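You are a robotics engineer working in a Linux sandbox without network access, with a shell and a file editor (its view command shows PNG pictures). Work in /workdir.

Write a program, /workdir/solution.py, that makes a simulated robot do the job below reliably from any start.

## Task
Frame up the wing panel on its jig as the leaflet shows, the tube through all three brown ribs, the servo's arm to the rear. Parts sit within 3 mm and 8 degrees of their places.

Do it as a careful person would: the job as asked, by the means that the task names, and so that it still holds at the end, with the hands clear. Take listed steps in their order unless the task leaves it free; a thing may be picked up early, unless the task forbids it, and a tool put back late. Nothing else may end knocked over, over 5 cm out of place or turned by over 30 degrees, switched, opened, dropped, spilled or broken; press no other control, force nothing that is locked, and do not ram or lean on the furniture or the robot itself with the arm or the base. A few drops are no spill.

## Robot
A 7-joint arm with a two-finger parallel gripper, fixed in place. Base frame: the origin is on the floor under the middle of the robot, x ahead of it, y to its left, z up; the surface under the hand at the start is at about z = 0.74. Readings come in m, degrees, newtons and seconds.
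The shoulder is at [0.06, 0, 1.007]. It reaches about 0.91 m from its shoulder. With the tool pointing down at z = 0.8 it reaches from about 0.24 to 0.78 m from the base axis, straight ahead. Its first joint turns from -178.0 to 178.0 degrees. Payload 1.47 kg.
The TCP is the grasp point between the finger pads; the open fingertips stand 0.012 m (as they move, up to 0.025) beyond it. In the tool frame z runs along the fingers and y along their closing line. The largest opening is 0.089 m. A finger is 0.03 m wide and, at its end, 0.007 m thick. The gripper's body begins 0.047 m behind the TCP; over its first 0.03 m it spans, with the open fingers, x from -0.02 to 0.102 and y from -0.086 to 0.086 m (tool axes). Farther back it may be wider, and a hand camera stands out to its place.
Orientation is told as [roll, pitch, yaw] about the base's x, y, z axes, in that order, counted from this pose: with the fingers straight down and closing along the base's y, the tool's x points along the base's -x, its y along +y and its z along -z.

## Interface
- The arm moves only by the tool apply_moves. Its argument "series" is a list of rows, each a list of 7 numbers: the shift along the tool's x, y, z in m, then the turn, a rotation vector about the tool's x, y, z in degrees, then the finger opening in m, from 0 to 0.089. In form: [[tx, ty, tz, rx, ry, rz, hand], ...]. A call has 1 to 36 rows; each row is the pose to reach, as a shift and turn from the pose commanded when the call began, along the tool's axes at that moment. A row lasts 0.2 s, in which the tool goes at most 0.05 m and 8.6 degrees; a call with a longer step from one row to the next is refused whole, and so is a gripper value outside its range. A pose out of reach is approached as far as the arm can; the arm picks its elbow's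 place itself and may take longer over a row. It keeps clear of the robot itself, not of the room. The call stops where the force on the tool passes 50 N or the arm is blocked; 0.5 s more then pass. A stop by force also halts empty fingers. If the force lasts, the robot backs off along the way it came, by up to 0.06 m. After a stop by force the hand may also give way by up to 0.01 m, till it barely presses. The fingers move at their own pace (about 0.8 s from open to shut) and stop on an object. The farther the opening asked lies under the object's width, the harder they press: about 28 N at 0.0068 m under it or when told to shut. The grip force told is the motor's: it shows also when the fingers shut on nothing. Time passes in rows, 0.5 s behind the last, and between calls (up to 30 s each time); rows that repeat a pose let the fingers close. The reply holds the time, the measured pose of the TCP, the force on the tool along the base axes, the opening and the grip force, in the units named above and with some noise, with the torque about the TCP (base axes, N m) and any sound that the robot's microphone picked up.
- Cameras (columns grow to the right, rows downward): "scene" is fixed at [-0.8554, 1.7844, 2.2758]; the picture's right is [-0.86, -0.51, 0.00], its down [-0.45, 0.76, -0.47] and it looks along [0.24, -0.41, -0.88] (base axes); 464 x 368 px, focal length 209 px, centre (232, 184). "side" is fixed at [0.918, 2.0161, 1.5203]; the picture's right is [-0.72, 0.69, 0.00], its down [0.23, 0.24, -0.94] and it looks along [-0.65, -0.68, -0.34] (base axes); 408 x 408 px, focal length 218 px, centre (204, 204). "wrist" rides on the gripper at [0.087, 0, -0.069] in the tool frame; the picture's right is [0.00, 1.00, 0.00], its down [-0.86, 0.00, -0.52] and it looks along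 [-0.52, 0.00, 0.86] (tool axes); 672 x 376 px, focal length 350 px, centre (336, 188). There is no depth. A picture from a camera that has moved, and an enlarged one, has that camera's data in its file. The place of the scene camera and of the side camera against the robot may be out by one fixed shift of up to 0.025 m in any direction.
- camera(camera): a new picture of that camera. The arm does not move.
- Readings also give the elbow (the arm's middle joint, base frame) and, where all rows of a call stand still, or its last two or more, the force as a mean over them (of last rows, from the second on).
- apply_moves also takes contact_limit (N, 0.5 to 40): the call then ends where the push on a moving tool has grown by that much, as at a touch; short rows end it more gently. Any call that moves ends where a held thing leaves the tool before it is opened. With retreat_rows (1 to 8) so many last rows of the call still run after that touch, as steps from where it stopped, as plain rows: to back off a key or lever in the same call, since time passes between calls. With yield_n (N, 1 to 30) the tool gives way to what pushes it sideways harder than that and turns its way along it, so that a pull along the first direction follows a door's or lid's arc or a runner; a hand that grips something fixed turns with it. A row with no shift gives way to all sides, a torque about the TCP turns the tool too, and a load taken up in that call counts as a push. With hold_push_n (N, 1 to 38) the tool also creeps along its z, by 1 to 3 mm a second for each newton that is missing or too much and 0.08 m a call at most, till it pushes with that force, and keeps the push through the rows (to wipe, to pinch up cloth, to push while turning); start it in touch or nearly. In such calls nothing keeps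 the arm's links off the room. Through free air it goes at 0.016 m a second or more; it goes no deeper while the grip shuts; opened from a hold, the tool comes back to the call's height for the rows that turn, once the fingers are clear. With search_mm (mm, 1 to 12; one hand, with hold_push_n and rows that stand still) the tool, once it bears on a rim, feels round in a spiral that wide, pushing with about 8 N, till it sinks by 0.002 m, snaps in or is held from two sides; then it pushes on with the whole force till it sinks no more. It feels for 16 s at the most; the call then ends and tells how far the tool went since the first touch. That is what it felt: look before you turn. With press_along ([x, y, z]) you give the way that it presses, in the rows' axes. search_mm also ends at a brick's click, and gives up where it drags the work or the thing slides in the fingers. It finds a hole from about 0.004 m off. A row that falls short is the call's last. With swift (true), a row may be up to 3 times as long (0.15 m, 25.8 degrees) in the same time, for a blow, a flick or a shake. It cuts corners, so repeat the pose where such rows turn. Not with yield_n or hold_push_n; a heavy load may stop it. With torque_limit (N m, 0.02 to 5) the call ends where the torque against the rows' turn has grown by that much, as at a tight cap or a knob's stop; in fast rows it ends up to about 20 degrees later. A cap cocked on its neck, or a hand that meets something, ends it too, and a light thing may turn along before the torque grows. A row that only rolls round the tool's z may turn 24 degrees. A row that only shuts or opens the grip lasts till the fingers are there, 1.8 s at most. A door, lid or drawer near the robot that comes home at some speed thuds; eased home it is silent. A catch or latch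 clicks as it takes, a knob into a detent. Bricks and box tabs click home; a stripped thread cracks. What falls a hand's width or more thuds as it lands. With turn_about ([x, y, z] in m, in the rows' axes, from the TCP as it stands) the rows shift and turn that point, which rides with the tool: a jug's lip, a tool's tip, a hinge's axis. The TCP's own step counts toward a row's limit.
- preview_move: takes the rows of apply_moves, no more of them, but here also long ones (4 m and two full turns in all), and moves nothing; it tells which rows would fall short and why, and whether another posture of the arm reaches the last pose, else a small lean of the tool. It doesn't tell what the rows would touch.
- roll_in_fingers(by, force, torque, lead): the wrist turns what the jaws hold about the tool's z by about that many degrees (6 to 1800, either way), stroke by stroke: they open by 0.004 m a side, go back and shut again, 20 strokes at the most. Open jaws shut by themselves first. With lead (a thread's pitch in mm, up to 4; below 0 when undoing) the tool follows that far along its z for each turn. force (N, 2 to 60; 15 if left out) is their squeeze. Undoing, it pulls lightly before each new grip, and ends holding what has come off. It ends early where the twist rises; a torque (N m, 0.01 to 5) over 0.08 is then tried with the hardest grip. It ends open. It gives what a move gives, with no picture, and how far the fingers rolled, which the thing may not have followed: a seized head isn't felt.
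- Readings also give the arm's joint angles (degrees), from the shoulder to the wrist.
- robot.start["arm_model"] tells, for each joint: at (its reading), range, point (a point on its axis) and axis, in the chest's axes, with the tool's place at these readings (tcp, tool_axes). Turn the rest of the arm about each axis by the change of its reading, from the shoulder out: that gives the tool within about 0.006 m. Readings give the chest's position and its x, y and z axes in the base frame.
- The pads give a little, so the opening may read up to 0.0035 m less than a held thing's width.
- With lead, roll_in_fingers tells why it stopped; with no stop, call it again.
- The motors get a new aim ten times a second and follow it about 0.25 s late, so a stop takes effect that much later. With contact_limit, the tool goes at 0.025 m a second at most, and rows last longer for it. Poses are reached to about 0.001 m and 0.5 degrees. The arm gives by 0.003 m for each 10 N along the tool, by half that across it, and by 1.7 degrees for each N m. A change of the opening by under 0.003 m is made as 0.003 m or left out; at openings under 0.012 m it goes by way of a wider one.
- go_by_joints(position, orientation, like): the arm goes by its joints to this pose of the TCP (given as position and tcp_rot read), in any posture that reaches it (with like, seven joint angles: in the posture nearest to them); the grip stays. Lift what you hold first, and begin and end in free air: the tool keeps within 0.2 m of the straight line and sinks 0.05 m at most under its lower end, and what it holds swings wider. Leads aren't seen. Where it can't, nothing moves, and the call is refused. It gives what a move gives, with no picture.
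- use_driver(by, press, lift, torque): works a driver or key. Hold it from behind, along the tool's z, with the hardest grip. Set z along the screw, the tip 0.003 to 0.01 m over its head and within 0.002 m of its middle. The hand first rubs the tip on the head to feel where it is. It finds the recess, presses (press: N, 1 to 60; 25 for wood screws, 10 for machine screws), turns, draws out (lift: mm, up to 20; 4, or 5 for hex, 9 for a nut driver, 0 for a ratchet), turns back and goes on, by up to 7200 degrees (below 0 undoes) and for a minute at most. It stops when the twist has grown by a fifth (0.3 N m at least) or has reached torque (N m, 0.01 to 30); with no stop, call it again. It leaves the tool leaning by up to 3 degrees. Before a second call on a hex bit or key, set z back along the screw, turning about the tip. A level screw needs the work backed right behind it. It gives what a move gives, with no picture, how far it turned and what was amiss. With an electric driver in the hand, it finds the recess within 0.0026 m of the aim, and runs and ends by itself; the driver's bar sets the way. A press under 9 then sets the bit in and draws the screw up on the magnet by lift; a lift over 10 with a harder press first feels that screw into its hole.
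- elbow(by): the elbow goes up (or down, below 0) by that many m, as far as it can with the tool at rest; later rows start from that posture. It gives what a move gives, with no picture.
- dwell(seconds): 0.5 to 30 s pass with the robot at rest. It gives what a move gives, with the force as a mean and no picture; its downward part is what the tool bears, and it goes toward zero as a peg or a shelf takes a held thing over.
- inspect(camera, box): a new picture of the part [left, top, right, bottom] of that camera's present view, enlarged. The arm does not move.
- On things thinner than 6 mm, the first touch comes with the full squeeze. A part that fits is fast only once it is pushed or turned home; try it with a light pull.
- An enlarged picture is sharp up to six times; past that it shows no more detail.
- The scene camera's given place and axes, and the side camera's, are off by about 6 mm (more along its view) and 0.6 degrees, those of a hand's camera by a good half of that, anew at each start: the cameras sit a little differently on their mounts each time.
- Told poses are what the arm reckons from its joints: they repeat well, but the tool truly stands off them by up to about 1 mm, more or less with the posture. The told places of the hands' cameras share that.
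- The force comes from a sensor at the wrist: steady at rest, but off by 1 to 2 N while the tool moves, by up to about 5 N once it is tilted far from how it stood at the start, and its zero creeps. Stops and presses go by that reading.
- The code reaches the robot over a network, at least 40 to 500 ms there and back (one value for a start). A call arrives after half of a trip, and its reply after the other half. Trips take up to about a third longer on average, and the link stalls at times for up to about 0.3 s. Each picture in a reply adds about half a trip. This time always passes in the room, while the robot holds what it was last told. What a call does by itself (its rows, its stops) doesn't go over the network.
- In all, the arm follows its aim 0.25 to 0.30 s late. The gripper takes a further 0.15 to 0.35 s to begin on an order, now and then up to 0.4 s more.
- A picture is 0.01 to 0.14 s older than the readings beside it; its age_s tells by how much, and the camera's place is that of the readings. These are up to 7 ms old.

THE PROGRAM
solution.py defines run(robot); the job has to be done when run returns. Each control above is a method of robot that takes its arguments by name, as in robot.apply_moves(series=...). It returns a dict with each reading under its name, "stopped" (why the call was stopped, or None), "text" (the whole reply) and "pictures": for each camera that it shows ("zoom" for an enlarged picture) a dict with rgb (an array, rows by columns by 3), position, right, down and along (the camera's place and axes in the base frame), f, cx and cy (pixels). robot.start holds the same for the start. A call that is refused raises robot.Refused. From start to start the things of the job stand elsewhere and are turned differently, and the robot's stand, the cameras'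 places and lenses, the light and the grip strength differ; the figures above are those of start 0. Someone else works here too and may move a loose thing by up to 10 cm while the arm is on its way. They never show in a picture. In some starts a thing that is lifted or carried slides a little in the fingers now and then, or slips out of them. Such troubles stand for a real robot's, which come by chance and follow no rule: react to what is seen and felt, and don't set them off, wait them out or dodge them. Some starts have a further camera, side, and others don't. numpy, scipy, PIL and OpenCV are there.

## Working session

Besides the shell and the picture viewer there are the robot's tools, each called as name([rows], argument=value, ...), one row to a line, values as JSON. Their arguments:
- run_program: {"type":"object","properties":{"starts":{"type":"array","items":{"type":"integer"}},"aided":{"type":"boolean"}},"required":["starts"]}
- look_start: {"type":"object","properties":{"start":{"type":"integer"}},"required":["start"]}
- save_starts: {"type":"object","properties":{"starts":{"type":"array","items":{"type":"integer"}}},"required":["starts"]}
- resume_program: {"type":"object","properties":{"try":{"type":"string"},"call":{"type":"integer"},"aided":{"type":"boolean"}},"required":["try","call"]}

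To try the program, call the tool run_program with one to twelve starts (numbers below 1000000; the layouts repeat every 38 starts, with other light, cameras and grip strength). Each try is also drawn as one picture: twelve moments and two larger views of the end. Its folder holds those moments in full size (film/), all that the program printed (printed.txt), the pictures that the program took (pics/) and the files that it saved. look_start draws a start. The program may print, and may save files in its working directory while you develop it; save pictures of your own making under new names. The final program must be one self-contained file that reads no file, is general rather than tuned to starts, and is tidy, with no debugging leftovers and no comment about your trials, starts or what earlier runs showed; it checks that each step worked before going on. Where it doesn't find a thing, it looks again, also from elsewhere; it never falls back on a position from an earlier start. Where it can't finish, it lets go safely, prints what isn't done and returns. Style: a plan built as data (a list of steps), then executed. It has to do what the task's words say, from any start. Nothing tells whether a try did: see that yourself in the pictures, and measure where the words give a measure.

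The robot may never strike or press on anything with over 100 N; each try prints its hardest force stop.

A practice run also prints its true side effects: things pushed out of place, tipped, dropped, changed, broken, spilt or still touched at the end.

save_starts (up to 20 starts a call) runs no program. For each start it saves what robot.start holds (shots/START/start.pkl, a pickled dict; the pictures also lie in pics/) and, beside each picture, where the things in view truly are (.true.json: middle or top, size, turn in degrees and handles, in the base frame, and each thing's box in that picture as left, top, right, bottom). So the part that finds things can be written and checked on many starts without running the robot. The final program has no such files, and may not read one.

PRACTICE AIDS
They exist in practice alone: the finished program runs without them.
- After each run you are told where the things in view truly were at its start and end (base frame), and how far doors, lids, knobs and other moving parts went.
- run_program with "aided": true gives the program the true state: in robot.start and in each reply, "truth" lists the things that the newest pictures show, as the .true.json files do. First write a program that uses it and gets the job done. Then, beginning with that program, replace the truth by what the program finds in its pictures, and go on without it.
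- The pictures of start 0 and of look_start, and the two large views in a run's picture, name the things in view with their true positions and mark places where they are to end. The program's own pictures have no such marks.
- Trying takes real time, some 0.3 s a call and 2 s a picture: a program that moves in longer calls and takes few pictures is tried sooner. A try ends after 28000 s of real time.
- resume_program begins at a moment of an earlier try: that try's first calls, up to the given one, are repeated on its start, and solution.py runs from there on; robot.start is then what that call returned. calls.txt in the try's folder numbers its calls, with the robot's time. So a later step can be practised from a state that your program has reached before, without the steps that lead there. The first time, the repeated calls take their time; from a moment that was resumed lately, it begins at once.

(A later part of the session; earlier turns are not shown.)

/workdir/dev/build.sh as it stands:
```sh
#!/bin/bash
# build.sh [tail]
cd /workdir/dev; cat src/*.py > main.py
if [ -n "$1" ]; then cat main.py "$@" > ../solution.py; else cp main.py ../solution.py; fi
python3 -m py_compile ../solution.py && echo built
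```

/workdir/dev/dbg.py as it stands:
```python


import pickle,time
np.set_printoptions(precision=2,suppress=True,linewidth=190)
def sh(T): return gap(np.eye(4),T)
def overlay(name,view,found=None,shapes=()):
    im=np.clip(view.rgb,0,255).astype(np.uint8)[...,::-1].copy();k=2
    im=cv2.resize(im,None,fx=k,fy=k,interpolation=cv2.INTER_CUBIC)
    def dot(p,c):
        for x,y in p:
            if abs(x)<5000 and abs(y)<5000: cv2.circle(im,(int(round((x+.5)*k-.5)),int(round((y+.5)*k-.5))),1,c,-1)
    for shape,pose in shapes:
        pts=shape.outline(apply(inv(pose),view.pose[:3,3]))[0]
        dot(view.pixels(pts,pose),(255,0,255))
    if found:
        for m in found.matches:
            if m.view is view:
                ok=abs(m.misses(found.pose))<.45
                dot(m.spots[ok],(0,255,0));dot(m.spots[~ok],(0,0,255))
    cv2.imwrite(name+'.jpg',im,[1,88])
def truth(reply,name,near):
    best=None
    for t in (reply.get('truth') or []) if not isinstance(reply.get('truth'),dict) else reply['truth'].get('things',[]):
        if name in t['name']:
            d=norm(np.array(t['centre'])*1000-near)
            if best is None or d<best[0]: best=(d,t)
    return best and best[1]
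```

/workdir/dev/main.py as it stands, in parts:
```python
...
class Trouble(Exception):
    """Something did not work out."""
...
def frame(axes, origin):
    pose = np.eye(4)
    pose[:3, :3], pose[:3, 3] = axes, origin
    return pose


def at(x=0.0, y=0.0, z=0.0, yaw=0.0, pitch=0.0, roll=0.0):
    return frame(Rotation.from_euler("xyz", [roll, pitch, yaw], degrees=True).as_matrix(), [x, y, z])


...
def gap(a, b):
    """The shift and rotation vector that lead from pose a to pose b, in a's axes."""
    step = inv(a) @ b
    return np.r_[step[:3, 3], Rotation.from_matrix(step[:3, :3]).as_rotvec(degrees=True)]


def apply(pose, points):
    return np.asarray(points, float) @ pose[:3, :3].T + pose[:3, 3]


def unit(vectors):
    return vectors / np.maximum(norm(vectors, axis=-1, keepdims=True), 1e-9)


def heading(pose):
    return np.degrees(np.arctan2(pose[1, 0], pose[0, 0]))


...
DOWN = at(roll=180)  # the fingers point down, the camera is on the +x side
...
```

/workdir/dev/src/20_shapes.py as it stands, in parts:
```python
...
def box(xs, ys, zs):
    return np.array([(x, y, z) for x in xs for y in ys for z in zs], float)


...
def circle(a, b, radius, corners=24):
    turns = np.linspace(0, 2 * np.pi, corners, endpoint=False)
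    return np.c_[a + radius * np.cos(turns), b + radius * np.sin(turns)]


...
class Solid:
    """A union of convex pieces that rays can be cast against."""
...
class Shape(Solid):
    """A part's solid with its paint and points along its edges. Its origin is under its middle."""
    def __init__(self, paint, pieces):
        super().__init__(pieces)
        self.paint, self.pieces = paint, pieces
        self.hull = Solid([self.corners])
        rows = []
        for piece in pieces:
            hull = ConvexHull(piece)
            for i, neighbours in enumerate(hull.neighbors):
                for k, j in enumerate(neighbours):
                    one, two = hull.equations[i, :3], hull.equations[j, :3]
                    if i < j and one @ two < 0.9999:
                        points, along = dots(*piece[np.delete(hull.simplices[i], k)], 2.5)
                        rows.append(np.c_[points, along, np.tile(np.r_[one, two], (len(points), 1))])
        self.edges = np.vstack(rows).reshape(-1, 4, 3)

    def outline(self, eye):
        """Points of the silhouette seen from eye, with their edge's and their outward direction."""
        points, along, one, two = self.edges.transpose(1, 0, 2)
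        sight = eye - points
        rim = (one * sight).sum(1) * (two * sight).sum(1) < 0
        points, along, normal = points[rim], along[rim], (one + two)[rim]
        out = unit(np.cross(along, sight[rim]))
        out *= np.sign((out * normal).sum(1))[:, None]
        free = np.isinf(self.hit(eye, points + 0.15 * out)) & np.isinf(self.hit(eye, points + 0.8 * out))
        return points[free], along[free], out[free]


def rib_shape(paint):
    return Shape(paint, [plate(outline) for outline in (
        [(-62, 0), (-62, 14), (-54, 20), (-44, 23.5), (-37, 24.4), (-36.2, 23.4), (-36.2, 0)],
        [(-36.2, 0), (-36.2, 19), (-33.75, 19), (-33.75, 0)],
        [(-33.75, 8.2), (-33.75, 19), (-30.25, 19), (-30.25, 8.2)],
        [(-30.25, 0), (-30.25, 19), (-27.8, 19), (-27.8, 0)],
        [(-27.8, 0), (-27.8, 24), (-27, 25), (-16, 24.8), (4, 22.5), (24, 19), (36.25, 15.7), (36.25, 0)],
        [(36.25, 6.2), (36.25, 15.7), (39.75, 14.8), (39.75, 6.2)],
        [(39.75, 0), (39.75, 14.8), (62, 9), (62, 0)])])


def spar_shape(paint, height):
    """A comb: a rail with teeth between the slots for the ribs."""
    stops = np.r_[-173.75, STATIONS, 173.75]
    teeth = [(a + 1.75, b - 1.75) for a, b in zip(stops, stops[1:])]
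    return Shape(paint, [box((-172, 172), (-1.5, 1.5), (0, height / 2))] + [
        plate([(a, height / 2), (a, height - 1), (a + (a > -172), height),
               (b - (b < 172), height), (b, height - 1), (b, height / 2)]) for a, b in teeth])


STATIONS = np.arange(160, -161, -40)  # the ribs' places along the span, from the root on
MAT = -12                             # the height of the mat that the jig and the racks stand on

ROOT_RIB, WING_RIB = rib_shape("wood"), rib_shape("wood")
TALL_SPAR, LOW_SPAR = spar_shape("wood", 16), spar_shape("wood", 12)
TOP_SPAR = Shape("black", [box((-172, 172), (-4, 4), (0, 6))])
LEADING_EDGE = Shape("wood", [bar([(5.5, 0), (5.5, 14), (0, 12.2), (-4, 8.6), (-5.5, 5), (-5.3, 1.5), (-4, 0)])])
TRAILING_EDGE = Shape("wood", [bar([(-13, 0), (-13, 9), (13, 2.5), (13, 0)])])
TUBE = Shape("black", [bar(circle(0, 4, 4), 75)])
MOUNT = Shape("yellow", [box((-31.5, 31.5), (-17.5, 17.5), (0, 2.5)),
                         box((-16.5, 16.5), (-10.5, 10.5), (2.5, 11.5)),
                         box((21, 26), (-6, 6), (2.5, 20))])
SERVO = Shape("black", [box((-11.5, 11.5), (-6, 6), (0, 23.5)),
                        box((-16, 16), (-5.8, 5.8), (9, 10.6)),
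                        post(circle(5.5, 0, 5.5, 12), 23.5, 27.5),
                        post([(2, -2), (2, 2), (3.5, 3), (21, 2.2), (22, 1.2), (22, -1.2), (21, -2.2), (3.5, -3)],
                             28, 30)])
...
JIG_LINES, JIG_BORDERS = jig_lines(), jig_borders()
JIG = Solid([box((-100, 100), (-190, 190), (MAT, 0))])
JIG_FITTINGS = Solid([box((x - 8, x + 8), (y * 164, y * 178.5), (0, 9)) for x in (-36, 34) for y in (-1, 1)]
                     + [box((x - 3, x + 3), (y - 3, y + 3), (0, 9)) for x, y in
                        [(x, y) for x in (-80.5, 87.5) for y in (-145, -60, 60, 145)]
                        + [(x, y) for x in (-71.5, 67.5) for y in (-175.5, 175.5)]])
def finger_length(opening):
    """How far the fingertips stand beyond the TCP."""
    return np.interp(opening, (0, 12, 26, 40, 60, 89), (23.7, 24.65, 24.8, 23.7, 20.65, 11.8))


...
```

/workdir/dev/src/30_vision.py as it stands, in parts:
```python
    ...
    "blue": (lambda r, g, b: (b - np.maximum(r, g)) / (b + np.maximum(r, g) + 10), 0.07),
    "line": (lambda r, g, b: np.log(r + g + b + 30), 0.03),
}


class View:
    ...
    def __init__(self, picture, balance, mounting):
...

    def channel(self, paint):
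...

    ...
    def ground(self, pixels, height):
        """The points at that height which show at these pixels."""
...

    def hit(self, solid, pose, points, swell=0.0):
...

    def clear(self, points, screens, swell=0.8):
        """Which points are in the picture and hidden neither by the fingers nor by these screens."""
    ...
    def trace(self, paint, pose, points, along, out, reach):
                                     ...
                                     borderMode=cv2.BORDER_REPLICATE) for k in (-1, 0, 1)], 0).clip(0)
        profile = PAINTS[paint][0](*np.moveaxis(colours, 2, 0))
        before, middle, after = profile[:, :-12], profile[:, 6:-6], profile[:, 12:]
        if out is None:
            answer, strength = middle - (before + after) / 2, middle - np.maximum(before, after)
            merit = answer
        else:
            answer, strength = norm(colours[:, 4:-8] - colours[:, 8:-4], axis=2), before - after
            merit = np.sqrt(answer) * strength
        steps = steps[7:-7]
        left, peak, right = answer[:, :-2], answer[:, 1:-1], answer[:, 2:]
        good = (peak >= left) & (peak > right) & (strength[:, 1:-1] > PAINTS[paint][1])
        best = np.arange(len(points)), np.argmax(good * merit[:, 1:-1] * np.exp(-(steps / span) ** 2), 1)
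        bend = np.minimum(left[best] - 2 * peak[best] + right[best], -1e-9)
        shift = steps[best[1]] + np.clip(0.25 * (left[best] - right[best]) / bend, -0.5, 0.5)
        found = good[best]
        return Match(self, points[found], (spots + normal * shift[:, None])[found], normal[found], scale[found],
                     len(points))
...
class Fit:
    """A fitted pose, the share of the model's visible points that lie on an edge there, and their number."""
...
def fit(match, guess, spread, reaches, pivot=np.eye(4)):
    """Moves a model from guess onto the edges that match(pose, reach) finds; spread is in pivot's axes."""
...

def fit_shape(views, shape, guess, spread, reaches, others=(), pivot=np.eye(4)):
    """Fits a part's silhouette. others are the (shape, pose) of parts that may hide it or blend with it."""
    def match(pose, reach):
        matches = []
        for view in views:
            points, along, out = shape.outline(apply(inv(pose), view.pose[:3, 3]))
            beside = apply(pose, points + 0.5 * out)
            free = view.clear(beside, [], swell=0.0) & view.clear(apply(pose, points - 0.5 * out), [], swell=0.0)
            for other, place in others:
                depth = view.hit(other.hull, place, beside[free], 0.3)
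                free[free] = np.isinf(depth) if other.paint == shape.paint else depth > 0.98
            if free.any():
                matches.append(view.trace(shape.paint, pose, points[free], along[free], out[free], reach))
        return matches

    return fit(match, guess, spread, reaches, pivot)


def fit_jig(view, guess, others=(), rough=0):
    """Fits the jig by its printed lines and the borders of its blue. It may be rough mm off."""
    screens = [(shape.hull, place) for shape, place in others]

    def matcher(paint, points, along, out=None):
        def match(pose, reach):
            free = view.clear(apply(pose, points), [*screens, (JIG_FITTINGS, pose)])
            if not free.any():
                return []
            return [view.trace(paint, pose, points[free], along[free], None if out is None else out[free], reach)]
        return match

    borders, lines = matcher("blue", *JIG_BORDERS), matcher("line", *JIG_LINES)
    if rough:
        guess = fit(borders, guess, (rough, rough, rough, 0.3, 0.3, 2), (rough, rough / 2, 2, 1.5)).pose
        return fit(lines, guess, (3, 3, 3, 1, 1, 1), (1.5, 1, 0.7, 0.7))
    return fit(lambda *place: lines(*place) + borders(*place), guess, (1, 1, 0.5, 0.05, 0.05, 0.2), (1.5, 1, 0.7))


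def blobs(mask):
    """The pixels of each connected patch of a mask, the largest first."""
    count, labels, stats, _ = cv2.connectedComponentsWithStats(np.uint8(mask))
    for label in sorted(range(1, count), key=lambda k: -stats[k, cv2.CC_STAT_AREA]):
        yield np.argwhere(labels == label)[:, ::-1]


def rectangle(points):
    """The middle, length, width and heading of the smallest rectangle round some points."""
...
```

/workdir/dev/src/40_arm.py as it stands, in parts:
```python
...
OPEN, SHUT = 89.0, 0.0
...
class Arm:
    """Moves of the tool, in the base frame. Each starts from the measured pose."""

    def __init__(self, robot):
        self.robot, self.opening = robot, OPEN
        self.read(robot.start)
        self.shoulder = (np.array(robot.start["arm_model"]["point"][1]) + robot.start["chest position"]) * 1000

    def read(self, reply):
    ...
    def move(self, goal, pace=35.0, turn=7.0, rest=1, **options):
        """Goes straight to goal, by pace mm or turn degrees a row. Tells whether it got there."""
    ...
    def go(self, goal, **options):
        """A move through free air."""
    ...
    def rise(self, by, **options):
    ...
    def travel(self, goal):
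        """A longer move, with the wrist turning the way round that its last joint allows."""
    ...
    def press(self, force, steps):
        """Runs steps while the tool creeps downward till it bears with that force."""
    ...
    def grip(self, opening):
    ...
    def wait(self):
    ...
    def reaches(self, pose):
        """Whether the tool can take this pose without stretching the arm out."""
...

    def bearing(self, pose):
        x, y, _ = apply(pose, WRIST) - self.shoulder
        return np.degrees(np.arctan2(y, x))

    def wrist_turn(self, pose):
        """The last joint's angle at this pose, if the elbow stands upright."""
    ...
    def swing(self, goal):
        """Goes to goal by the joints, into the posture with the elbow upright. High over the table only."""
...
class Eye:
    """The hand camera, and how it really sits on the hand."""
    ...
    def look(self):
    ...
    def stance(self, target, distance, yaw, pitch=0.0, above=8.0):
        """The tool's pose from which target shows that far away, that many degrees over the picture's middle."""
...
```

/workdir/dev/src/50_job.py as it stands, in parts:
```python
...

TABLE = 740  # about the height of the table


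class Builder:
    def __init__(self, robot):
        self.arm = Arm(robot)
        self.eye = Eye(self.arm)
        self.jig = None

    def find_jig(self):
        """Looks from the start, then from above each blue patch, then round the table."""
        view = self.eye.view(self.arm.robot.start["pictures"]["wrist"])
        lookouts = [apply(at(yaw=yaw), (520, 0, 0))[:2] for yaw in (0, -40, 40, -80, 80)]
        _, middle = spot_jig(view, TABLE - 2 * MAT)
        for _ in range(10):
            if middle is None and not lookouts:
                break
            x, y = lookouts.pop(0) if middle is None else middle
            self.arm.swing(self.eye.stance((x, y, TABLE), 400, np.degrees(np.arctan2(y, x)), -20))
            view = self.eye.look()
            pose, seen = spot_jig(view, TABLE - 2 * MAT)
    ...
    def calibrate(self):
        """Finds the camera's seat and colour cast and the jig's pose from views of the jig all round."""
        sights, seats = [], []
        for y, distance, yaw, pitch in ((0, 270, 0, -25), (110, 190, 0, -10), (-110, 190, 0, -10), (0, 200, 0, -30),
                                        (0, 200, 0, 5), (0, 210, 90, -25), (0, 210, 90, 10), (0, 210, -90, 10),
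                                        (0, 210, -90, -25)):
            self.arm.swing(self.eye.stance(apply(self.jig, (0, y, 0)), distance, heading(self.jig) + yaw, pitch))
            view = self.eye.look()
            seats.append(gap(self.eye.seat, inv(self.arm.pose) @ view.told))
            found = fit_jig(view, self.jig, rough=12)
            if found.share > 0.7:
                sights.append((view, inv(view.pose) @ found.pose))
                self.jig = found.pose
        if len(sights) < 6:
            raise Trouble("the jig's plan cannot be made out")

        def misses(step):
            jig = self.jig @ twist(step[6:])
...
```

View /tmp/m.png

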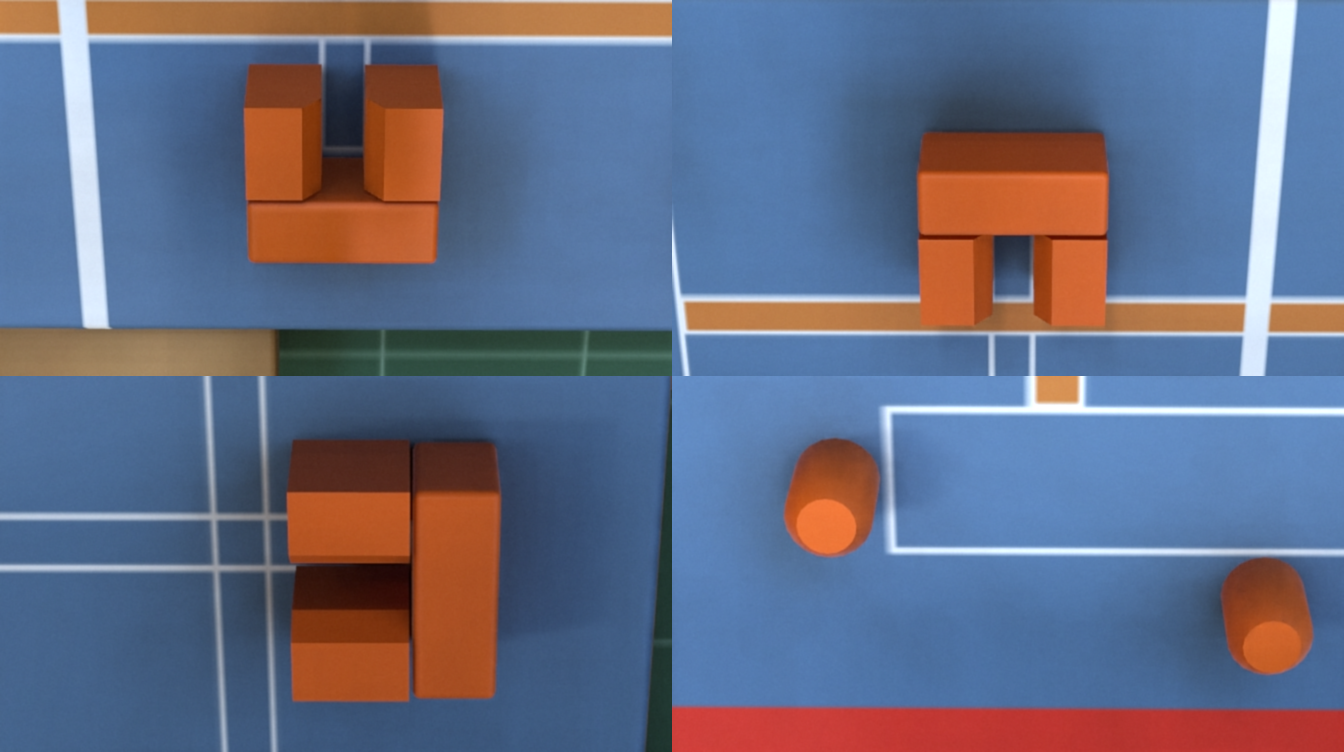

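```bash
cd /workdir; python3 - <<'E'
p='/workdir/dev/src/20_shapes.py';s=open(p).read()
s=s.replace('''        free = np.isinf(self.hit(eye, points + 0.15 * out)) & np.isinf(self.hit(eye, points + 0.8 * out))
        return points[free], along[free], out[free]
''','''        free = np.isinf(self.hit(eye, points + 0.15 * out)) & np.isinf(self.hit(eye, points + 0.8 * out))
        return points[free], along[free], out[free]

    def creases(self, eye):
        """Points of the sharp edges between two faces that are both seen from eye."""
        points, along, one, two = self.edges.transpose(1, 0, 2)
        sight = unit(eye - points)
        sharp = (np.minimum((one * sight).sum(1), (two * sight).sum(1)) > 0.15) & ((one * two).sum(1) < 0.5)
        for face, other in ((one, two), (two, one)):
            sharp[sharp] = self.hit(eye, (points + 0.1 * face - 0.5 * other)[sharp]) > 1
        return points[sharp], along[sharp], (one - two)[sharp]
''')
s=s.replace('''MOUNT = Shape("yellow", [box((-31.5, 31.5), (-17.5, 17.5), (0, 2.5)),
                         box((-16.5, 16.5), (-10.5, 10.5), (2.5, 11.5)),
                         box((21, 26), (-6, 6), (2.5, 20))])''','''MOUNT = Shape("yellow", [box((-31.5, 31.5), (-17.5, 17.5), (0, 2.5)), box((21, 26), (-6, 6), (2.5, 20))]
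              + [box((-16.5, 16.5), (6.5 * side, 10.5 * side), (2.5, 11.5)) for side in (-1, 1)]
              + [box((12.2 * side, 16.5 * side), (-6.5, 6.5), (2.5, 11.5)) for side in (-1, 1)])''')
s=s.replace("        self.hull = Solid([self.corners])\n","        self.hull = Solid([self.corners])\n        self.size = np.ptp(self.corners, axis=0)\n")
s=s.replace('''ROOT_RIB, WING_RIB = rib_shape("wood"), rib_shape("wood")
TALL_SPAR, LOW_SPAR = spar_shape("wood", 16), spar_shape("wood", 12)''','''RIB, TALL_SPAR, LOW_SPAR = rib_shape(), spar_shape(16), spar_shape(12)''')
s=s.replace("def rib_shape(paint):\n    return Shape(paint,","def rib_shape():\n    return Shape(\"wood\",")
s=s.replace("def spar_shape(paint, height):","def spar_shape(height):").replace("return Shape(paint, [box((-172","return Shape(\"wood\", [box((-172")
open(p,'w').write(s)

p='/workdir/dev/src/30_vision.py';s=open(p).read()
s=s.replace('''    "line": (lambda r, g, b: np.log(r + g + b + 30), 0.03),
''','''    "line": (lambda r, g, b: np.log(r + g + b + 30), 0.03),
    "shade": (lambda r, g, b: np.log(r + g + b + 30), 0.08),
''')
s=s.replace('''            merit = np.sqrt(answer) * strength
''','''            strength = abs(strength) if paint == "shade" else strength
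            merit = np.sqrt(answer) * strength
''')
a=s.index("def fit_shape(");b=s.index("def blobs(")
s=s[:a]+'''def fit_shape(views, shape, guess, spread, reaches, others=(), pivot=np.eye(4)):
    """Fits a part by its edges. others are the (shape, pose) of parts that may hide it or blend with it."""
    def trace(view, pose, reach, paint, points, along, out):
        beside = apply(pose, points + 0.5 * out)
        free = view.clear(beside, [], swell=0.0) & view.clear(apply(pose, points - 0.5 * out), [], swell=0.0)
        for other, place in others:
            depth = view.hit(other.hull, place, beside[free], 0.3)
            free[free] = np.isinf(depth) if other.paint == paint else depth > 0.98
        return [view.trace(paint, pose, points[free], along[free], out[free], reach)] if free.any() else []

    def match(pose, reach):
        matches = []
        for view in views:
            eye = apply(inv(pose), view.pose[:3, 3])
            matches += trace(view, pose, reach, shape.paint, *shape.outline(eye))
            if shape.paint == "yellow":
                matches += trace(view, pose, reach, "shade", *shape.creases(eye))
        return matches

    return fit(match, guess, spread, reaches, pivot)


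def fit_jig(views, guess, others=(), rough=0):
    """Fits the jig by its printed lines and the borders of its blue. It may be rough mm off."""
    screens = [(shape.hull, place) for shape, place in others]

    def matcher(paint, points, along, out=None):
        def match(pose, reach):
            seen = [view.clear(apply(pose, points), [*screens, (JIG_FITTINGS, pose)]) for view in views]
            return [view.trace(paint, pose, points[free], along[free], None if out is None else out[free], reach)
                    for view, free in zip(views, seen) if free.any()]
        return match

    borders, lines = matcher("blue", *JIG_BORDERS), matcher("line", *JIG_LINES)
    if rough:
        guess = fit(borders, guess, (rough, rough, rough, 0.3, 0.3, 2), (rough, rough / 2, 2, 1.5)).pose
        return fit(lines, guess, (3, 3, 3, 1, 1, 1), (1.5, 1, 0.7, 0.7))
    return fit(lambda *place: lines(*place) + borders(*place), guess, (1, 1, 0.7, 0.05, 0.05, 0.2), (3, 1.5, 1, 0.7))


'''+s[b:]
open(p,'w').write(s)

p='/workdir/dev/src/40_arm.py';s=open(p).read()
s=s.replace('''    def bearing(self, pose):''','''    def within_reach(self, pose):
        """This pose, with the wrist leaning towards the shoulder as far as it has to."""
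        hinge = at(*pose[:3, 3], yaw=self.bearing(pose))
        poses = [hinge @ at(pitch=-lean) @ inv(hinge) @ pose for lean in range(40)]
        return next(filter(self.reaches, poses), pose)

    def bearing(self, pose):''')
open(p,'w').write(s)

p='/workdir/dev/src/50_job.py';s=open(p).read()
s=s.replace("fit_jig(view, self.jig, rough=12)","fit_jig([view], self.jig, rough=12)")
s=s.replace('''TABLE = 740  # about the height of the table

''','''TABLE = 740  # about the height of the table
CRUISE = 65  # the fingertips' height over the jig on the way


@dataclass(eq=False)
class Part:
    name: str
    shape: Shape
    home: np.ndarray   # where the kit's racks hold it, in the jig's frame; None if it lies loose
    place: np.ndarray  # where it belongs, in the jig's frame or in that of its base
    hold: np.ndarray   # where on it the fingertips meet, with y as their closing line
    width: float       # what the pads have between them
    entry: float       # how high over its place it is clear of its guides
    base: "Part" = None

    @property
    def long(self):
        return self.shape.size[0] > 200

''')
s=s.replace('''    def __init__(self, robot):
        self.arm = Arm(robot)
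        self.eye = Eye(self.arm)
        self.jig = None
''','''    def __init__(self, robot, parts):
        self.arm = Arm(robot)
        self.eye = Eye(self.arm)
        self.jig = None
        self.lying = {part: part.home for part in parts}  # where each part was last known, in the jig's frame
''')
s+='''
    # ---- finding parts

    def others(self, part):
        return [(other.shape, self.jig @ pose) for other, pose in self.lying.items()
                if other is not part and pose is not None]

    def aloft(self, tool, height=CRUISE):
        """This pose of the tool, raised or lowered till the fingertips are that high over the jig."""
        tips = apply(inv(self.jig) @ tool, (0, 0, finger_length(self.arm.opening)))
        return at(z=height - tips[2]) @ tool

    def cruise(self, tool, height=CRUISE):
        """Goes up, over and down to this pose of the tool, clear of all that is on the table."""
        if self.aloft(self.arm.pose, height)[2, 3] > self.arm.pose[2, 3] + 3:
            self.arm.go(self.aloft(self.arm.pose, height), pace=20, rest=0)
        if self.aloft(tool, height)[2, 3] > tool[2, 3] + 3:
            self.arm.travel(self.aloft(tool, height))
            self.arm.go(tool, pace=12)
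        else:
            self.arm.travel(tool)

    def survey(self, part, pose):
        """Pictures of a part from either side of where the fingers would take it."""
        spot = pose @ part.hold
        yaw = heading(spot) + 180 * (abs(self.arm.wrist_turn(spot @ DOWN)) > 120)
        stops = [(-200, -40), (-200, 40), (20, 40), (20, -40)] if part.long else [(-10, -40), (-10, 40)]
        views = []
        for x, y in stops:
            tool = self.aloft(at(*spot[:3, 3], yaw) @ at(x, y) @ DOWN, 48)
            self.cruise(self.arm.within_reach(tool), 48)
            views.append(self.eye.look())
        return views

    def search(self, part):
        """Looks over the table in front of the jig for a loose part."""
        for x, y in ((-165, -110), (-165, 90)):
            self.cruise(self.eye.stance(apply(self.jig, (x, y, MAT)), 250, heading(self.jig), -10, above=10))
            view = self.eye.look()
            found = spot_part(view, part.shape, self.jig, self.others(part))
            if found.share > 0.55:
                return found.pose
        raise Trouble("it is not to be seen")

    def locate(self, part):
        pose = self.search(part) if self.lying[part] is None else self.jig @ self.lying[part]
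        views = self.survey(part, pose)
        spread = (3, 3, 3, 8, 8, 8) if part.home is None else (3, 3, 1, 2, 0.3, 2)
        found = fit_shape(views, part.shape, pose, spread, (3, 2, 1, 0.7), self.others(part))
        if found.share < 0.55:
            self.lying[part] = None
            raise Trouble("it is not where it was")
        self.lying[part] = inv(self.jig) @ found.pose
        return found.pose

    # ---- moving parts

    def grasp(self, part, pose):
        """The tool's pose for taking a part that lies at pose."""
        holds = [part.hold] + [part.hold @ at(yaw=180)] * (part.shape is MOUNT)
        spot = min((pose @ hold for hold in holds), key=lambda spot: abs(self.arm.wrist_turn(spot @ DOWN)))
        roll = np.degrees(np.arcsin(spot[2, 1]))
        spot = spot @ at(roll=-roll * (abs(roll) < 6))
        tools = [spot @ at(z=15 * np.sin(np.radians(lean)), pitch=-lean) @ DOWN @ at(z=-finger_length(part.width))
                 for lean in range(30)]
        return next((tool for tool in tools if self.arm.reaches(self.aloft(tool))), tools[0])

    def take(self, part):
        """Picks a part up. Gives its pose in the tool's frame."""
        arm = self.arm
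        arm.opening = part.width + 11
        pose = self.locate(part)
        self.cruise(at(z=25) @ self.grasp(part, pose), 48)
        last = fit_shape([self.eye.look()], part.shape, pose, (0.05 if part.long else 1, 1, 0.05, 0.1, 0.05, 1),
                         (2, 1, 0.7), self.others(part))
        if last.share < 0.4:
            raise Trouble("it is not where it was")
        tool = self.grasp(part, last.pose)
        if not (arm.move(tool @ at(z=-6), pace=5, contact_limit=6) and arm.move(tool, pace=2, contact_limit=6)):
            raise Trouble("the fingers met something on the way down")
        spot = inv(tool) @ last.pose
        x, _, z, _, pitch, _ = gap(arm.pose, tool)
        arm.grip(SHUT)
        arm.wait()
        if abs(arm.width - part.width) > 1.5:
            raise Trouble("the fingers did not get hold of it")
        arm.rise(14, pace=5, rest=0)
        return at(x, 0, z, pitch=pitch) @ spot

    def place_of(self, part):
        return part.place if part.base is None else self.lying[part.base] @ part.place

    def sight(self, part, held, height):
        """Carries a part to that height over its place and sees both it and the jig from there."""
        self.cruise(at(z=height) @ self.jig @ self.place_of(part) @ inv(held))
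        view = self.eye.look()
        spread = (0.01, 0.7, 0.01, 0.01, 0.01, 1)
        found = fit_shape([view], part.shape, view.tool @ held, spread, (2, 1, 0.7), self.others(part), part.hold)
        jig = fit_jig([view], self.jig, [*self.others(part), (part.shape, found.pose)]).pose
        held = inv(view.tool) @ found.pose
        return jig @ self.place_of(part) @ inv(held), held

    def lower(self, part, held):
        """Sets a held part down into its guides, feeling about for them where it rests on their rim."""
        arm = self.arm
        goal, held = self.sight(part, held, part.entry + 8)
        arm.go(at(z=part.entry + 1) @ goal, pace=3)
        aside = gap(arm.pose, at(z=arm.pose[2, 3] - goal[2, 3]) @ goal)
        arm.press(6, [aside] * int(6 + part.entry / 3))
        for offset in feelers(0.8, 2):
            if arm.pose[2, 3] - goal[2, 3] < 1.5:
                break
            arm.press(6, [np.r_[offset, 0, 0, 0, 0]] * 3 + [np.zeros(6)] * 2)
        arm.press(1, np.zeros((4, 6)))

    def thread(self, part, held):
        """Pushes a held tube through the root ribs, feeling about for a hole where its tip meets a rib."""
        arm = self.arm
        goal, held = self.sight(part, held, 25)
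        axis = (goal @ held)[:3, 0]
        start = at(*-104 * axis) @ goal
        arm.go(at(z=25) @ start)
        arm.go(at(*-6 * axis) @ start, pace=5)
        arm.go(start, pace=2)
        for offset in [(0, 0), *feelers(0.7, 3)]:
            line = at(*(goal @ held)[:3, 1:3] @ offset) @ goal
            left = (line[:3, 3] - arm.pose[:3, 3]) @ axis
            arm.move(at(*-(left + 2) * axis) @ line, pace=2, rest=0)
            arm.move(at(*-(left + 1) * axis) @ line, pace=2, rest=0)
            if arm.move(line, pace=2, contact_limit=5):
                return
        raise Trouble("it does not go through the ribs")

    def let_go(self, part):
        self.arm.grip(part.width + 7)
        self.arm.rise(25, pace=6, rest=0)

    def error(self, part):
        """How far a part that was put down sits from its place, at its worst corner."""
        place = self.place_of(part)
        views = self.survey(part, self.jig @ place)
        jig = fit_jig(views, self.jig, [*self.others(part), (part.shape, self.jig @ place)]).pose
        found = fit_shape(views, part.shape, jig @ place, (2, 2, 3, 3, 2, 2), (4, 2, 1, 0.7), self.others(part))
        self.lying[part] = inv(jig) @ found.pose
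        corners = part.shape.corners
        return norm(apply(self.lying[part], corners) - apply(place, corners), axis=1).max()


def feelers(step, rings):
    """Offsets on rings round the origin, the nearest first."""
    return [offset for ring in range(1, rings + 1) for offset in circle(0, 0, step * ring, 6 * ring)]


def make_plan():
    """The leaflet's steps: how each part goes in, and the part."""
    def strip(name, shape, y, z, place, tips, width, entry):
        return Builder.lower, Part(name, shape, at(-20, y, z), place, at(-20, 0, tips), width, entry)

    def rib(name, rack, station):
        return Builder.lower, Part(name, RIB, at(*rack, MAT), at(-4, station), at(3, 0, 8), 3, 16)

    brown = [(-109, 227), (56, 301), (-109, 338)]
    pale = [(-109, 264), (56, 264), (-109, 301), (56, 338), (-109, 375), (56, 375)]
    mount = Part("servo mount", MOUNT, None, at(-1, -60), at(23.5, 0, 13.5, yaw=90), 5, 25)
    return [
        strip("tall spar", TALL_SPAR, -226, MAT, at(-36, 0, 0, -90), 3, 3, 11),
        strip("low spar", LOW_SPAR, -260, MAT, at(34, 0, 0, -90), 3, 3, 11),
        *[rib(f"brown rib {k + 1}", rack, STATIONS[k]) for k, rack in enumerate(brown)],
        *[rib(f"pale rib {k + 1}", rack, STATIONS[k + 3]) for k, rack in enumerate(pale)],
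        (Builder.thread, Part("tube", TUBE, at(-150, 110, -4, -90), at(-14, 142, 7.5, -90), at(-62), 8, 0)),
        (Builder.lower, mount),
        (Builder.lower, Part("servo", SERVO, None, at(z=2.5), at(z=13), 12, 10, base=mount)),
        strip("trailing edge", TRAILING_EDGE, -374, -2, at(71.2, 0, 0, -90), -1, 26, 12),
        strip("leading edge", LEADING_EDGE, -328, -2, at(-71.7, 0, 0, -90), 1, 11, 16),
        strip("top spar", TOP_SPAR, -294, -2, at(-36, 0, 19, -90), -1, 8, 7),
    ]
'''
open(p,'w').write(s)

p='/workdir/dev/src/30_vision.py';s=open(p).read()
s+='''

def spot_part(view, shape, jig, others):
    """The best fit of a loose part that stands upright anywhere in view, beside the jig."""
    r, g, b = cv2.split(view.rgb)
    if shape.paint == "yellow":
        mask, middle = (np.minimum(r, g) > 2 * b + 10) & (abs(r - g) < 0.3 * r), (0, 0, 5)
    else:
        mask, middle = (view.channel("black") > -3.5) & (g < 90) & (g < b + 4), (0, 0, 12)
    height = apply(jig, (0, 0, MAT + middle[2]))[2]
    pixels = np.argwhere(mask)[:, ::-1]
    screens = [(JIG, jig), *[(other.hull, place) for other, place in others]]
    hidden = ~view.clear(view.ground(pixels, height - 30), screens, swell=1.5)
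    mask[tuple(pixels[hidden].T[::-1])] = False
    best = Fit(jig, 0.0, 0, [])
    for patch in list(blobs(cv2.morphologyEx(np.uint8(mask), cv2.MORPH_OPEN, np.ones((3, 3)))))[:8]:
        centre, length, width, _ = rectangle(view.ground(patch, height))
        if not (0.5 < length / shape.size[0] < 1.5 and width > 0.5 * shape.size[1]):
            continue
        for yaw in range(0, 360, 20):
            guess = at(*centre, height - middle[2], yaw)
            found = fit_shape([view], shape, guess, (5, 5, 1, 2, 2, 15), (6, 4, 2, 1, 0.7), others)
            if found.count > 25 and found.share > best.share:
                best = found
    return best
'''
open(p,'w').write(s)
E
cat > dev/trace.py <<'E'


LAST={}
def instrument(robot,save=False):
    for nm in ('camera','inspect'):
        def wrapc(f):
            def g(**k):
                r=f(**k);LAST['r']=r;LAST['n']=LAST.get('n',0)+1;return r
            return g
        setattr(robot,nm,wrapc(getattr(robot,nm)))
    G=globals()
    fs=G['fit_shape'];fj=G['fit_jig']
    def fit_shape(views,shape,guess,*a,**k):
        f=fs(views,shape,guess,*a,**k)
        who=sys._getframe(1).f_code.co_name
        if who not in ('spot_part','<listcomp>','<genexpr>'):
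            print(f'   fit[{who}] {f.share:.2f} {f.count}',gap(guess,f.pose),tr(shape,f.pose))
            if save or f.share<.6:
                for i,v in enumerate(views): overlay(f"v{LAST['n']:03d}_{who}_{i}",v,f,[(shape,f.pose)])
        return f
    def fit_jig(views,guess,*a,**k):
        f=fj(views,guess,*a,**k)
        who=sys._getframe(1).f_code.co_name
        if who!='calibrate': print(f'   jig[{who}] {f.share:.2f} {f.count}',gap(guess,f.pose))
        return f
    G['fit_shape']=fit_shape;G['fit_jig']=fit_jig
    rows=Arm.rows
    def rows2(self,steps,**o):
        ok=rows(self,steps,**o)
        if not ok or 'hold_push_n' in o:
            B=LAST['b'];tips=apply(inv(B.jig)@self.pose,(0,0,finger_length(self.width)))
            print('   rows',{k:v for k,v in o.items() if k!='press_along'},'tips',tips,'F',self.force,'M',self.reply['moment'],'w %.1f'%self.width,(self.reply['stopped'] or '')[:90])
        return ok
    Arm.rows=rows2
import sys
NAMES={}
def tr(shape,pose):
    nm={id(RIB):'rib',id(TALL_SPAR):'tall',id(LOW_SPAR):'low',id(TOP_SPAR):'top spar',id(LEADING_EDGE):'leading',id(TRAILING_EDGE):'trailing',id(TUBE):'tube',id(MOUNT):'mount',id(SERVO):'wing servo'}[id(shape)]
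    c=apply(pose,shape.corners);mid=apply(pose,(shape.corners.min(0)+shape.corners.max(0))/2)
    t=truth(LAST['r'],nm,mid)
    return '' if not t else f"T-m {(np.array(t['centre'])*1000-mid).round(1)} yaw {t['yaw']} tilt {t['tilt']}"
E
cat > dev/t4.py <<'E'

def run(robot):
    instrument(robot)
    plan=make_plan()
    b=Builder(robot,[p for _,p in plan]);a=b.arm;LAST['b']=b
    b.find_jig();b.calibrate();print('JIG',sh(b.jig),sh(b.eye.mounting))
    a.swing(b.jig@at(0,0,120)@DOWN)
    for act,p in plan:
        print(p.name,a.reply['time'])
        try:
            held=b.take(p);act(b,p,held);b.let_go(p)
            print('   ERR %.1f'%b.error(p),gap(b.place_of(p),b.lying[p]))
        except Trouble as t:
            print('   TROUBLE',t);b.let_go(p)
E
dev/build.sh dbg.py trace.py t4.py
```

```text
built
```

run_program(starts=[3,4], aided=true)

```text
start 3: the program ran to its end; ended at 725 s after 581 calls; force stops 0; side effects: none; picture: runs/014_start3/film.png
truly, at the start (base frame, m): tall slotted spar middle [0.65, -0.266, 0.757], turned 0.0 degrees; low slotted spar middle [0.65, -0.3, 0.755], turned 0.0 degrees; root rib middle [0.561, 0.298, 0.761], turned -90.0 degrees; root rib middle [0.726, 0.261, 0.761], turned -90.0 degrees; root rib middle [0.561, 0.187, 0.761], turned -90.0 degrees; wing rib middle [0.561, 0.335, 0.761], turned -90.0 degrees; wing rib middle [0.561, 0.261, 0.761], turned -90.0 degrees; wing rib middle [0.561, 0.224, 0.761], turned -90.0 degrees; wing rib middle [0.726, 0.335, 0.761], turned -90.0 degrees; wing rib middle [0.726, 0.298, 0.761], turned -90.0 degrees; wing rib middle [0.726, 0.224, 0.761], turned -90.0 degrees; carbon joiner tube middle [0.52, 0.07, 0.761], turned -90.0 degrees; servo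 mount middle [0.473, -0.114, 0.759], turned -92.0 degrees; wing servo middle [0.498, -0.223, 0.764], turned -103.0 degrees; carbon top spar middle [0.65, -0.334, 0.762], turned 0.0 degrees; leading edge strip middle [0.65, -0.368, 0.766], turned 0.0 degrees
truly, at the end (base frame, m): tall slotted spar middle [0.635, -0.04, 0.769], turned -90.0 degrees; low slotted spar middle [0.705, -0.04, 0.767], turned -90.0 degrees; root rib middle [0.667, 0.039, 0.773], turned -90.0 degrees; root rib middle [0.667, 0.079, 0.773], turned -90.0 degrees; wing rib middle [0.667, -0.16, 0.773], turned -90.0 degrees; wing rib middle [0.667, -0.08, 0.773], turned -90.0 degrees; wing rib middle [0.667, 0.0, 0.773], turned -90.0 degrees; wing rib middle [0.667, -0.2, 0.773], turned -90.0 degrees; wing rib middle [0.667, -0.12, 0.773], turned -90.0 degrees; wing rib middle [0.667, -0.04, 0.773], turned -90.0 degrees; carbon joiner tube middle [0.658, 0.102, 0.772], turned -90.0 degrees; servo mount middle [0.672, -0.1, 0.771], turned -91.0 degrees; wing servo middle [0.674, -0.1, 0.779], turned -91.0 degrees; carbon top spar middle [0.636, -0.039, 0.783], turned -90.0 degrees; leading edge strip middle [0.6, -0.04, 0.768], turned -90.0 degrees; trailing edge strip middle [0.742, -0.041, 0.765], turned -90.0 degrees
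] T-m [-0.2  1.7 -0.5] yaw -90.0 tilt 1
   jig[sight] 0.96 72 [ 0.85  0.3  -0.33 -0.02 -0.01 -0.04]
   rows {'hold_push_n': 6} tips [72.13 19.74  0.91] F [-2.75 -0.07  4.56] M [-0.03, 0.11, 0.13] w 25.5 
   rows {'hold_push_n': 6} tips [72.16 19.34  0.51] F [-7.9 -0.3  6.8] M [0.07, 0.12, -0.02] w 25.5 
   rows {'hold_push_n': 1} tips [72.17 19.34  0.71] F [-4.31 -0.32  1.86] M [0.06, 0.12, -0.02] w 25.5 
   jig[error] 0.81 321 [ 0.74 -0.31 -0.54 -0.07  0.03  0.01]
   fit[error] 0.92 225 [ 0.32  0.33  0.51 -1.07  0.24  0.03] T-m [-0.3  1.7 -0.4] yaw -90.0 tilt 0
   ERR 1.6 [ 0.32  0.33  0.51 -1.07  0.24  0.03]
leading edge 637.5
   fit[locate] 0.96 255 [ 1.36  0.37  1.39 -0.07 -0.15  0.22] T-m [-0.   1.3 -0.5] yaw 0.0 tilt 0
   fit[take] 0.88 129 [-0.   -0.24 -0.    0.02  0.   -0.19] T-m [-0.   1.6 -0.5] yaw 0.0 tilt 0
   fit[sight] 0.84 53 [-0.  -0.2  0.  -0.  -0.  -0.1] T-m [-0.3  2.2  0.4] yaw -90.0 tilt 0
   jig[sight] 0.95 71 [ 1.17 -0.45 -0.17  0.04 -0.05  0.02]
   rows {'hold_push_n': 6} tips [-70.07  18.39  14.8 ] F [-2.13 -0.06  5.55] M [-0.13, 0.1, -0.02] w 10.6 
   rows {'hold_push_n': 6} tips [-70.17  18.29  14.5 ] F [-2.2 -0.7  5.6] M [-0.18, 0.09, -0.03] w 10.6 
   rows {'hold_push_n': 6} tips [-70.99  19.03   5.69] F [ 0.7  0.1 -0.1] M [-0.01, 0.07, -0.01] w 10.6 
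   rows {'hold_push_n': 6} tips [-70.28  18.87   0.49] F [-3.6  0.4  7.8] M [-0.08, 0.15, -0.12] w 10.6 
   rows {'hold_push_n': 1} tips [-70.38  18.77   0.59] F [-0.41  0.01  1.9 ] M [0.0, 0.04, -0.05] w 10.6 
   jig[error] 0.67 246 [ 1.4  -0.64 -0.15 -0.08 -0.    0.14]
   fit[error] 0.91 220 [-0.21  0.1  -0.91 -4.43 -0.14 -0.01] T-m [-0.3  2.1  0.8] yaw -90.0 tilt 0
   ERR 2.2 [-0.21  0.1  -0.91 -4.43 -0.14 -0.01]
top spar 684.1
   fit[locate] 0.94 247 [1.81 0.3  0.92 0.43 0.13 0.16] T-m [-0.6  1.4 -0.1] yaw 0.0 tilt 0
   fit[take] 0.93 134 [ 0.   -0.07 -0.01 -0.   -0.01 -0.11] T-m [-0.6  1.5 -0.1] yaw 0.0 tilt 0
   fit[sight] 0.61 44 [ 0.   -0.14 -0.    0.    0.    0.01] T-m [-0.4  2.8 -0.7] yaw -90.0 tilt 1
   jig[sight] 0.81 71 [ 1.37  0.07 -0.47  0.01 -0.   -0.03]
   rows {'hold_push_n': 6} tips [-34.61  20.18  17.99] F [-3.46 -0.25  3.52] M [0.16, 0.15, 0.04] w 8.0 
   rows {'hold_push_n': 1} tips [-34.71  20.33  18.18] F [-1.32 -0.29  1.55] M [0.15, 0.04, 0.01] w 8.0 
   jig[error] 0.78 280 [ 1.26 -0.39 -0.35 -0.05 -0.08  0.07]
   fit[error] 0.68 158 [-0.52  0.93  0.31  2.72 -0.17 -0.04] T-m [-0.   2.6 -0.1] yaw -90.0 tilt 0
   ERR 1.4 [-0.52  0.93  0.31  2.72 -0.17 -0.04]

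start 4: the program ran to its end; ended at 825 s after 571 calls; force stops 0; side effects: none; picture: runs/014_start4/film.png
truly, at the start (base frame, m): tall slotted spar middle [0.6, -0.316, 0.757], turned 0.0 degrees; low slotted spar middle [0.6, -0.35, 0.755], turned 0.0 degrees; root rib middle [0.676, 0.211, 0.761], turned -90.0 degrees; root rib middle [0.511, 0.137, 0.761], turned -90.0 degrees; wing rib middle [0.511, 0.285, 0.761], turned -90.0 degrees; wing rib middle [0.511, 0.174, 0.761], turned -90.0 degrees; wing rib middle [0.676, 0.285, 0.761], turned -90.0 degrees; wing rib middle [0.676, 0.248, 0.761], turned -90.0 degrees; wing rib middle [0.676, 0.174, 0.761], turned -90.0 degrees; carbon joiner tube middle [0.47, 0.02, 0.761], turned -90.0 degrees; servo mount middle [0.454, -0.162, 0.759], turned -138.0 degrees; wing servo middle [0.456, -0.281, 0.764], turned -3.0 degrees; carbon top spar middle [0.6, -0.384, 0.762], turned 0.0 degrees; leading edge strip middle [0.6, -0.418, 0.766], turned 0.0 degrees; trailing edge strip middle [0.6, -0.464, 0.763], turned 0.0 degrees; wing jig middle [0.62, -0.09, 0.759], turned -90.0 degrees
truly, at the end (base frame, m): tall slotted spar middle [0.585, -0.091, 0.769], turned -90.0 degrees; low slotted spar middle [0.655, -0.091, 0.767], turned -90.0 degrees; root rib middle [0.618, -0.011, 0.773], turned -90.0 degrees; root rib middle [0.618, 0.029, 0.773], turned -90.0 degrees; wing rib middle [0.618, -0.211, 0.773], turned -90.0 degrees; wing rib middle [0.618, -0.131, 0.773], turned -90.0 degrees; wing rib middle [0.618, -0.051, 0.773], turned -90.0 degrees; wing rib middle [0.618, -0.251, 0.773], turned -90.0 degrees; wing rib middle [0.618, -0.171, 0.773], turned -90.0 degrees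; wing rib middle [0.618, -0.091, 0.773], turned -90.0 degrees; carbon joiner tube middle [0.608, 0.052, 0.772], turned -90.0 degrees; servo mount middle [0.62, -0.151, 0.771], turned -89.0 degrees; carbon top spar middle [0.586, -0.091, 0.783], turned -90.0 degrees; leading edge strip middle [0.55, -0.091, 0.768], turned -90.0 degrees; trailing edge strip middle [0.693, -0.091, 0.769], turned -90.0 degrees; green kit board middle [0.6, -0.09, 0.751], turned -90.0 degrees
25.6 
   rows {'hold_push_n': 6} tips [75.   19.67  7.13] F [2.1 0.3 4.6] M [-0.15, -0.02, 0.0] w 25.6 
   rows {'hold_push_n': 6} tips [75.   19.57  7.13] F [1.9 0.2 4.6] M [-0.06, -0.03, 0.03] w 25.6 
   rows {'hold_push_n': 6} tips [75.01 19.51  7.13] F [1.9 0.1 4.6] M [-0.06, -0.03, 0.03] w 25.6 
   rows {'hold_push_n': 1} tips [73.33 19.91  6.92] F [1.28 0.   2.79] M [0.0, 0.01, -0.02] w 25.6 
   jig[error] 0.88 345 [ 0.72 -0.44 -0.57 -0.04  0.01  0.04]
   fit[error] 0.85 233 [-0.17  3.04  4.69 18.73  0.18  0.09] T-m [-1.1  1.3 -0.9] yaw -90.0 tilt 19
   ERR 9.6 [-0.17  3.04  4.69 18.73  0.18  0.09]
leading edge 720.3
   fit[locate] 0.97 251 [ 0.58 -0.19  0.17  0.07 -0.12 -0.03] T-m [-1.1  1.2 -0.7] yaw 0.0 tilt 0
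   fit[take] 0.89 126 [-0.    0.1  -0.    0.01  0.    0.02] T-m [-1.1  1.1 -0.7] yaw 0.0 tilt 0
   fit[sight] 0.92 60 [-0.   -0.54 -0.    0.    0.   -0.11] T-m [-0.4  1.2 -0.3] yaw -90.0 tilt 0
   jig[sight] 1.00 35 [ 1.14  0.   -0.25  0.   -0.    0.  ]
   rows {'hold_push_n': 6} tips [-69.74  18.83  14.21] F [-1.39  0.48  5.58] M [-0.1, 0.09, 0.02] w 10.8 
   rows {'hold_push_n': 6} tips [-69.84  18.73  14.11] F [-1.6  0.2  6.2] M [-0.05, 0.08, 0.01] w 10.8 
   rows {'hold_push_n': 6} tips [-70.41  19.23   5.71] F [0.7 0.3 0. ] M [-0.04, 0.09, 0.01] w 10.8 
   rows {'hold_push_n': 6} tips [-70.06  19.22  -0.19] F [-2.7  0.9  7.5] M [-0.09, 0.14, 0.03] w 10.8 
   rows {'hold_push_n': 1} tips [-70.31  19.42  -0.09] F [0.15 0.34 1.45] M [-0.05, 0.07, 0.01] w 10.8 
   jig[error] 0.78 259 [ 1.16 -0.48 -0.7  -0.02  0.03  0.09]
   fit[error] 0.91 211 [-0.18  0.02 -1.03 -5.23  0.05 -0.05] T-m [-0.7  0.4  1. ] yaw -90.0 tilt 0
   ERR 2.1 [-0.18  0.02 -1.03 -5.23  0.05 -0.05]
top spar 775.1
   fit[locate] 0.90 226 [ 0.61 -0.03 -0.13  0.81 -0.01  0.04] T-m [-1.2  1.1 -0.4] yaw 0.0 tilt 0
   fit[take] 0.89 128 [ 0.    0.24 -0.01  0.   -0.01 -0.01] T-m [-1.2  0.9 -0.4] yaw 0.0 tilt 0
   fit[sight] 0.53 49 [-0.   -0.43  0.    0.   -0.    0.06] T-m [-1.3  1.   0.1] yaw -90.0 tilt 1
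   jig[sight] 0.86 100 [ 1.41 -0.56 -0.56 -0.01  0.05  0.09]
   rows {'hold_push_n': 6} tips [-34.69  19.42  17.56] F [-3.12  0.56  3.39] M [-0.14, 0.15, 0.08] w 8.1 
   rows {'hold_push_n': 1} tips [-34.74  19.62  17.66] F [-2.49  0.08  1.72] M [-0.18, 0.11, 0.08] w 8.1 
   jig[error] 0.76 277 [ 0.98 -0.61 -0.8  -0.03  0.07  0.08]
   fit[error] 0.74 162 [ 0.46  0.8   0.62  1.88 -0.15 -0.03] T-m [-0.3  1.1 -0.6] yaw -90.0 tilt 0
   ERR 1.5 [ 0.46  0.8   0.62  1.88 -0.15 -0.03]
```

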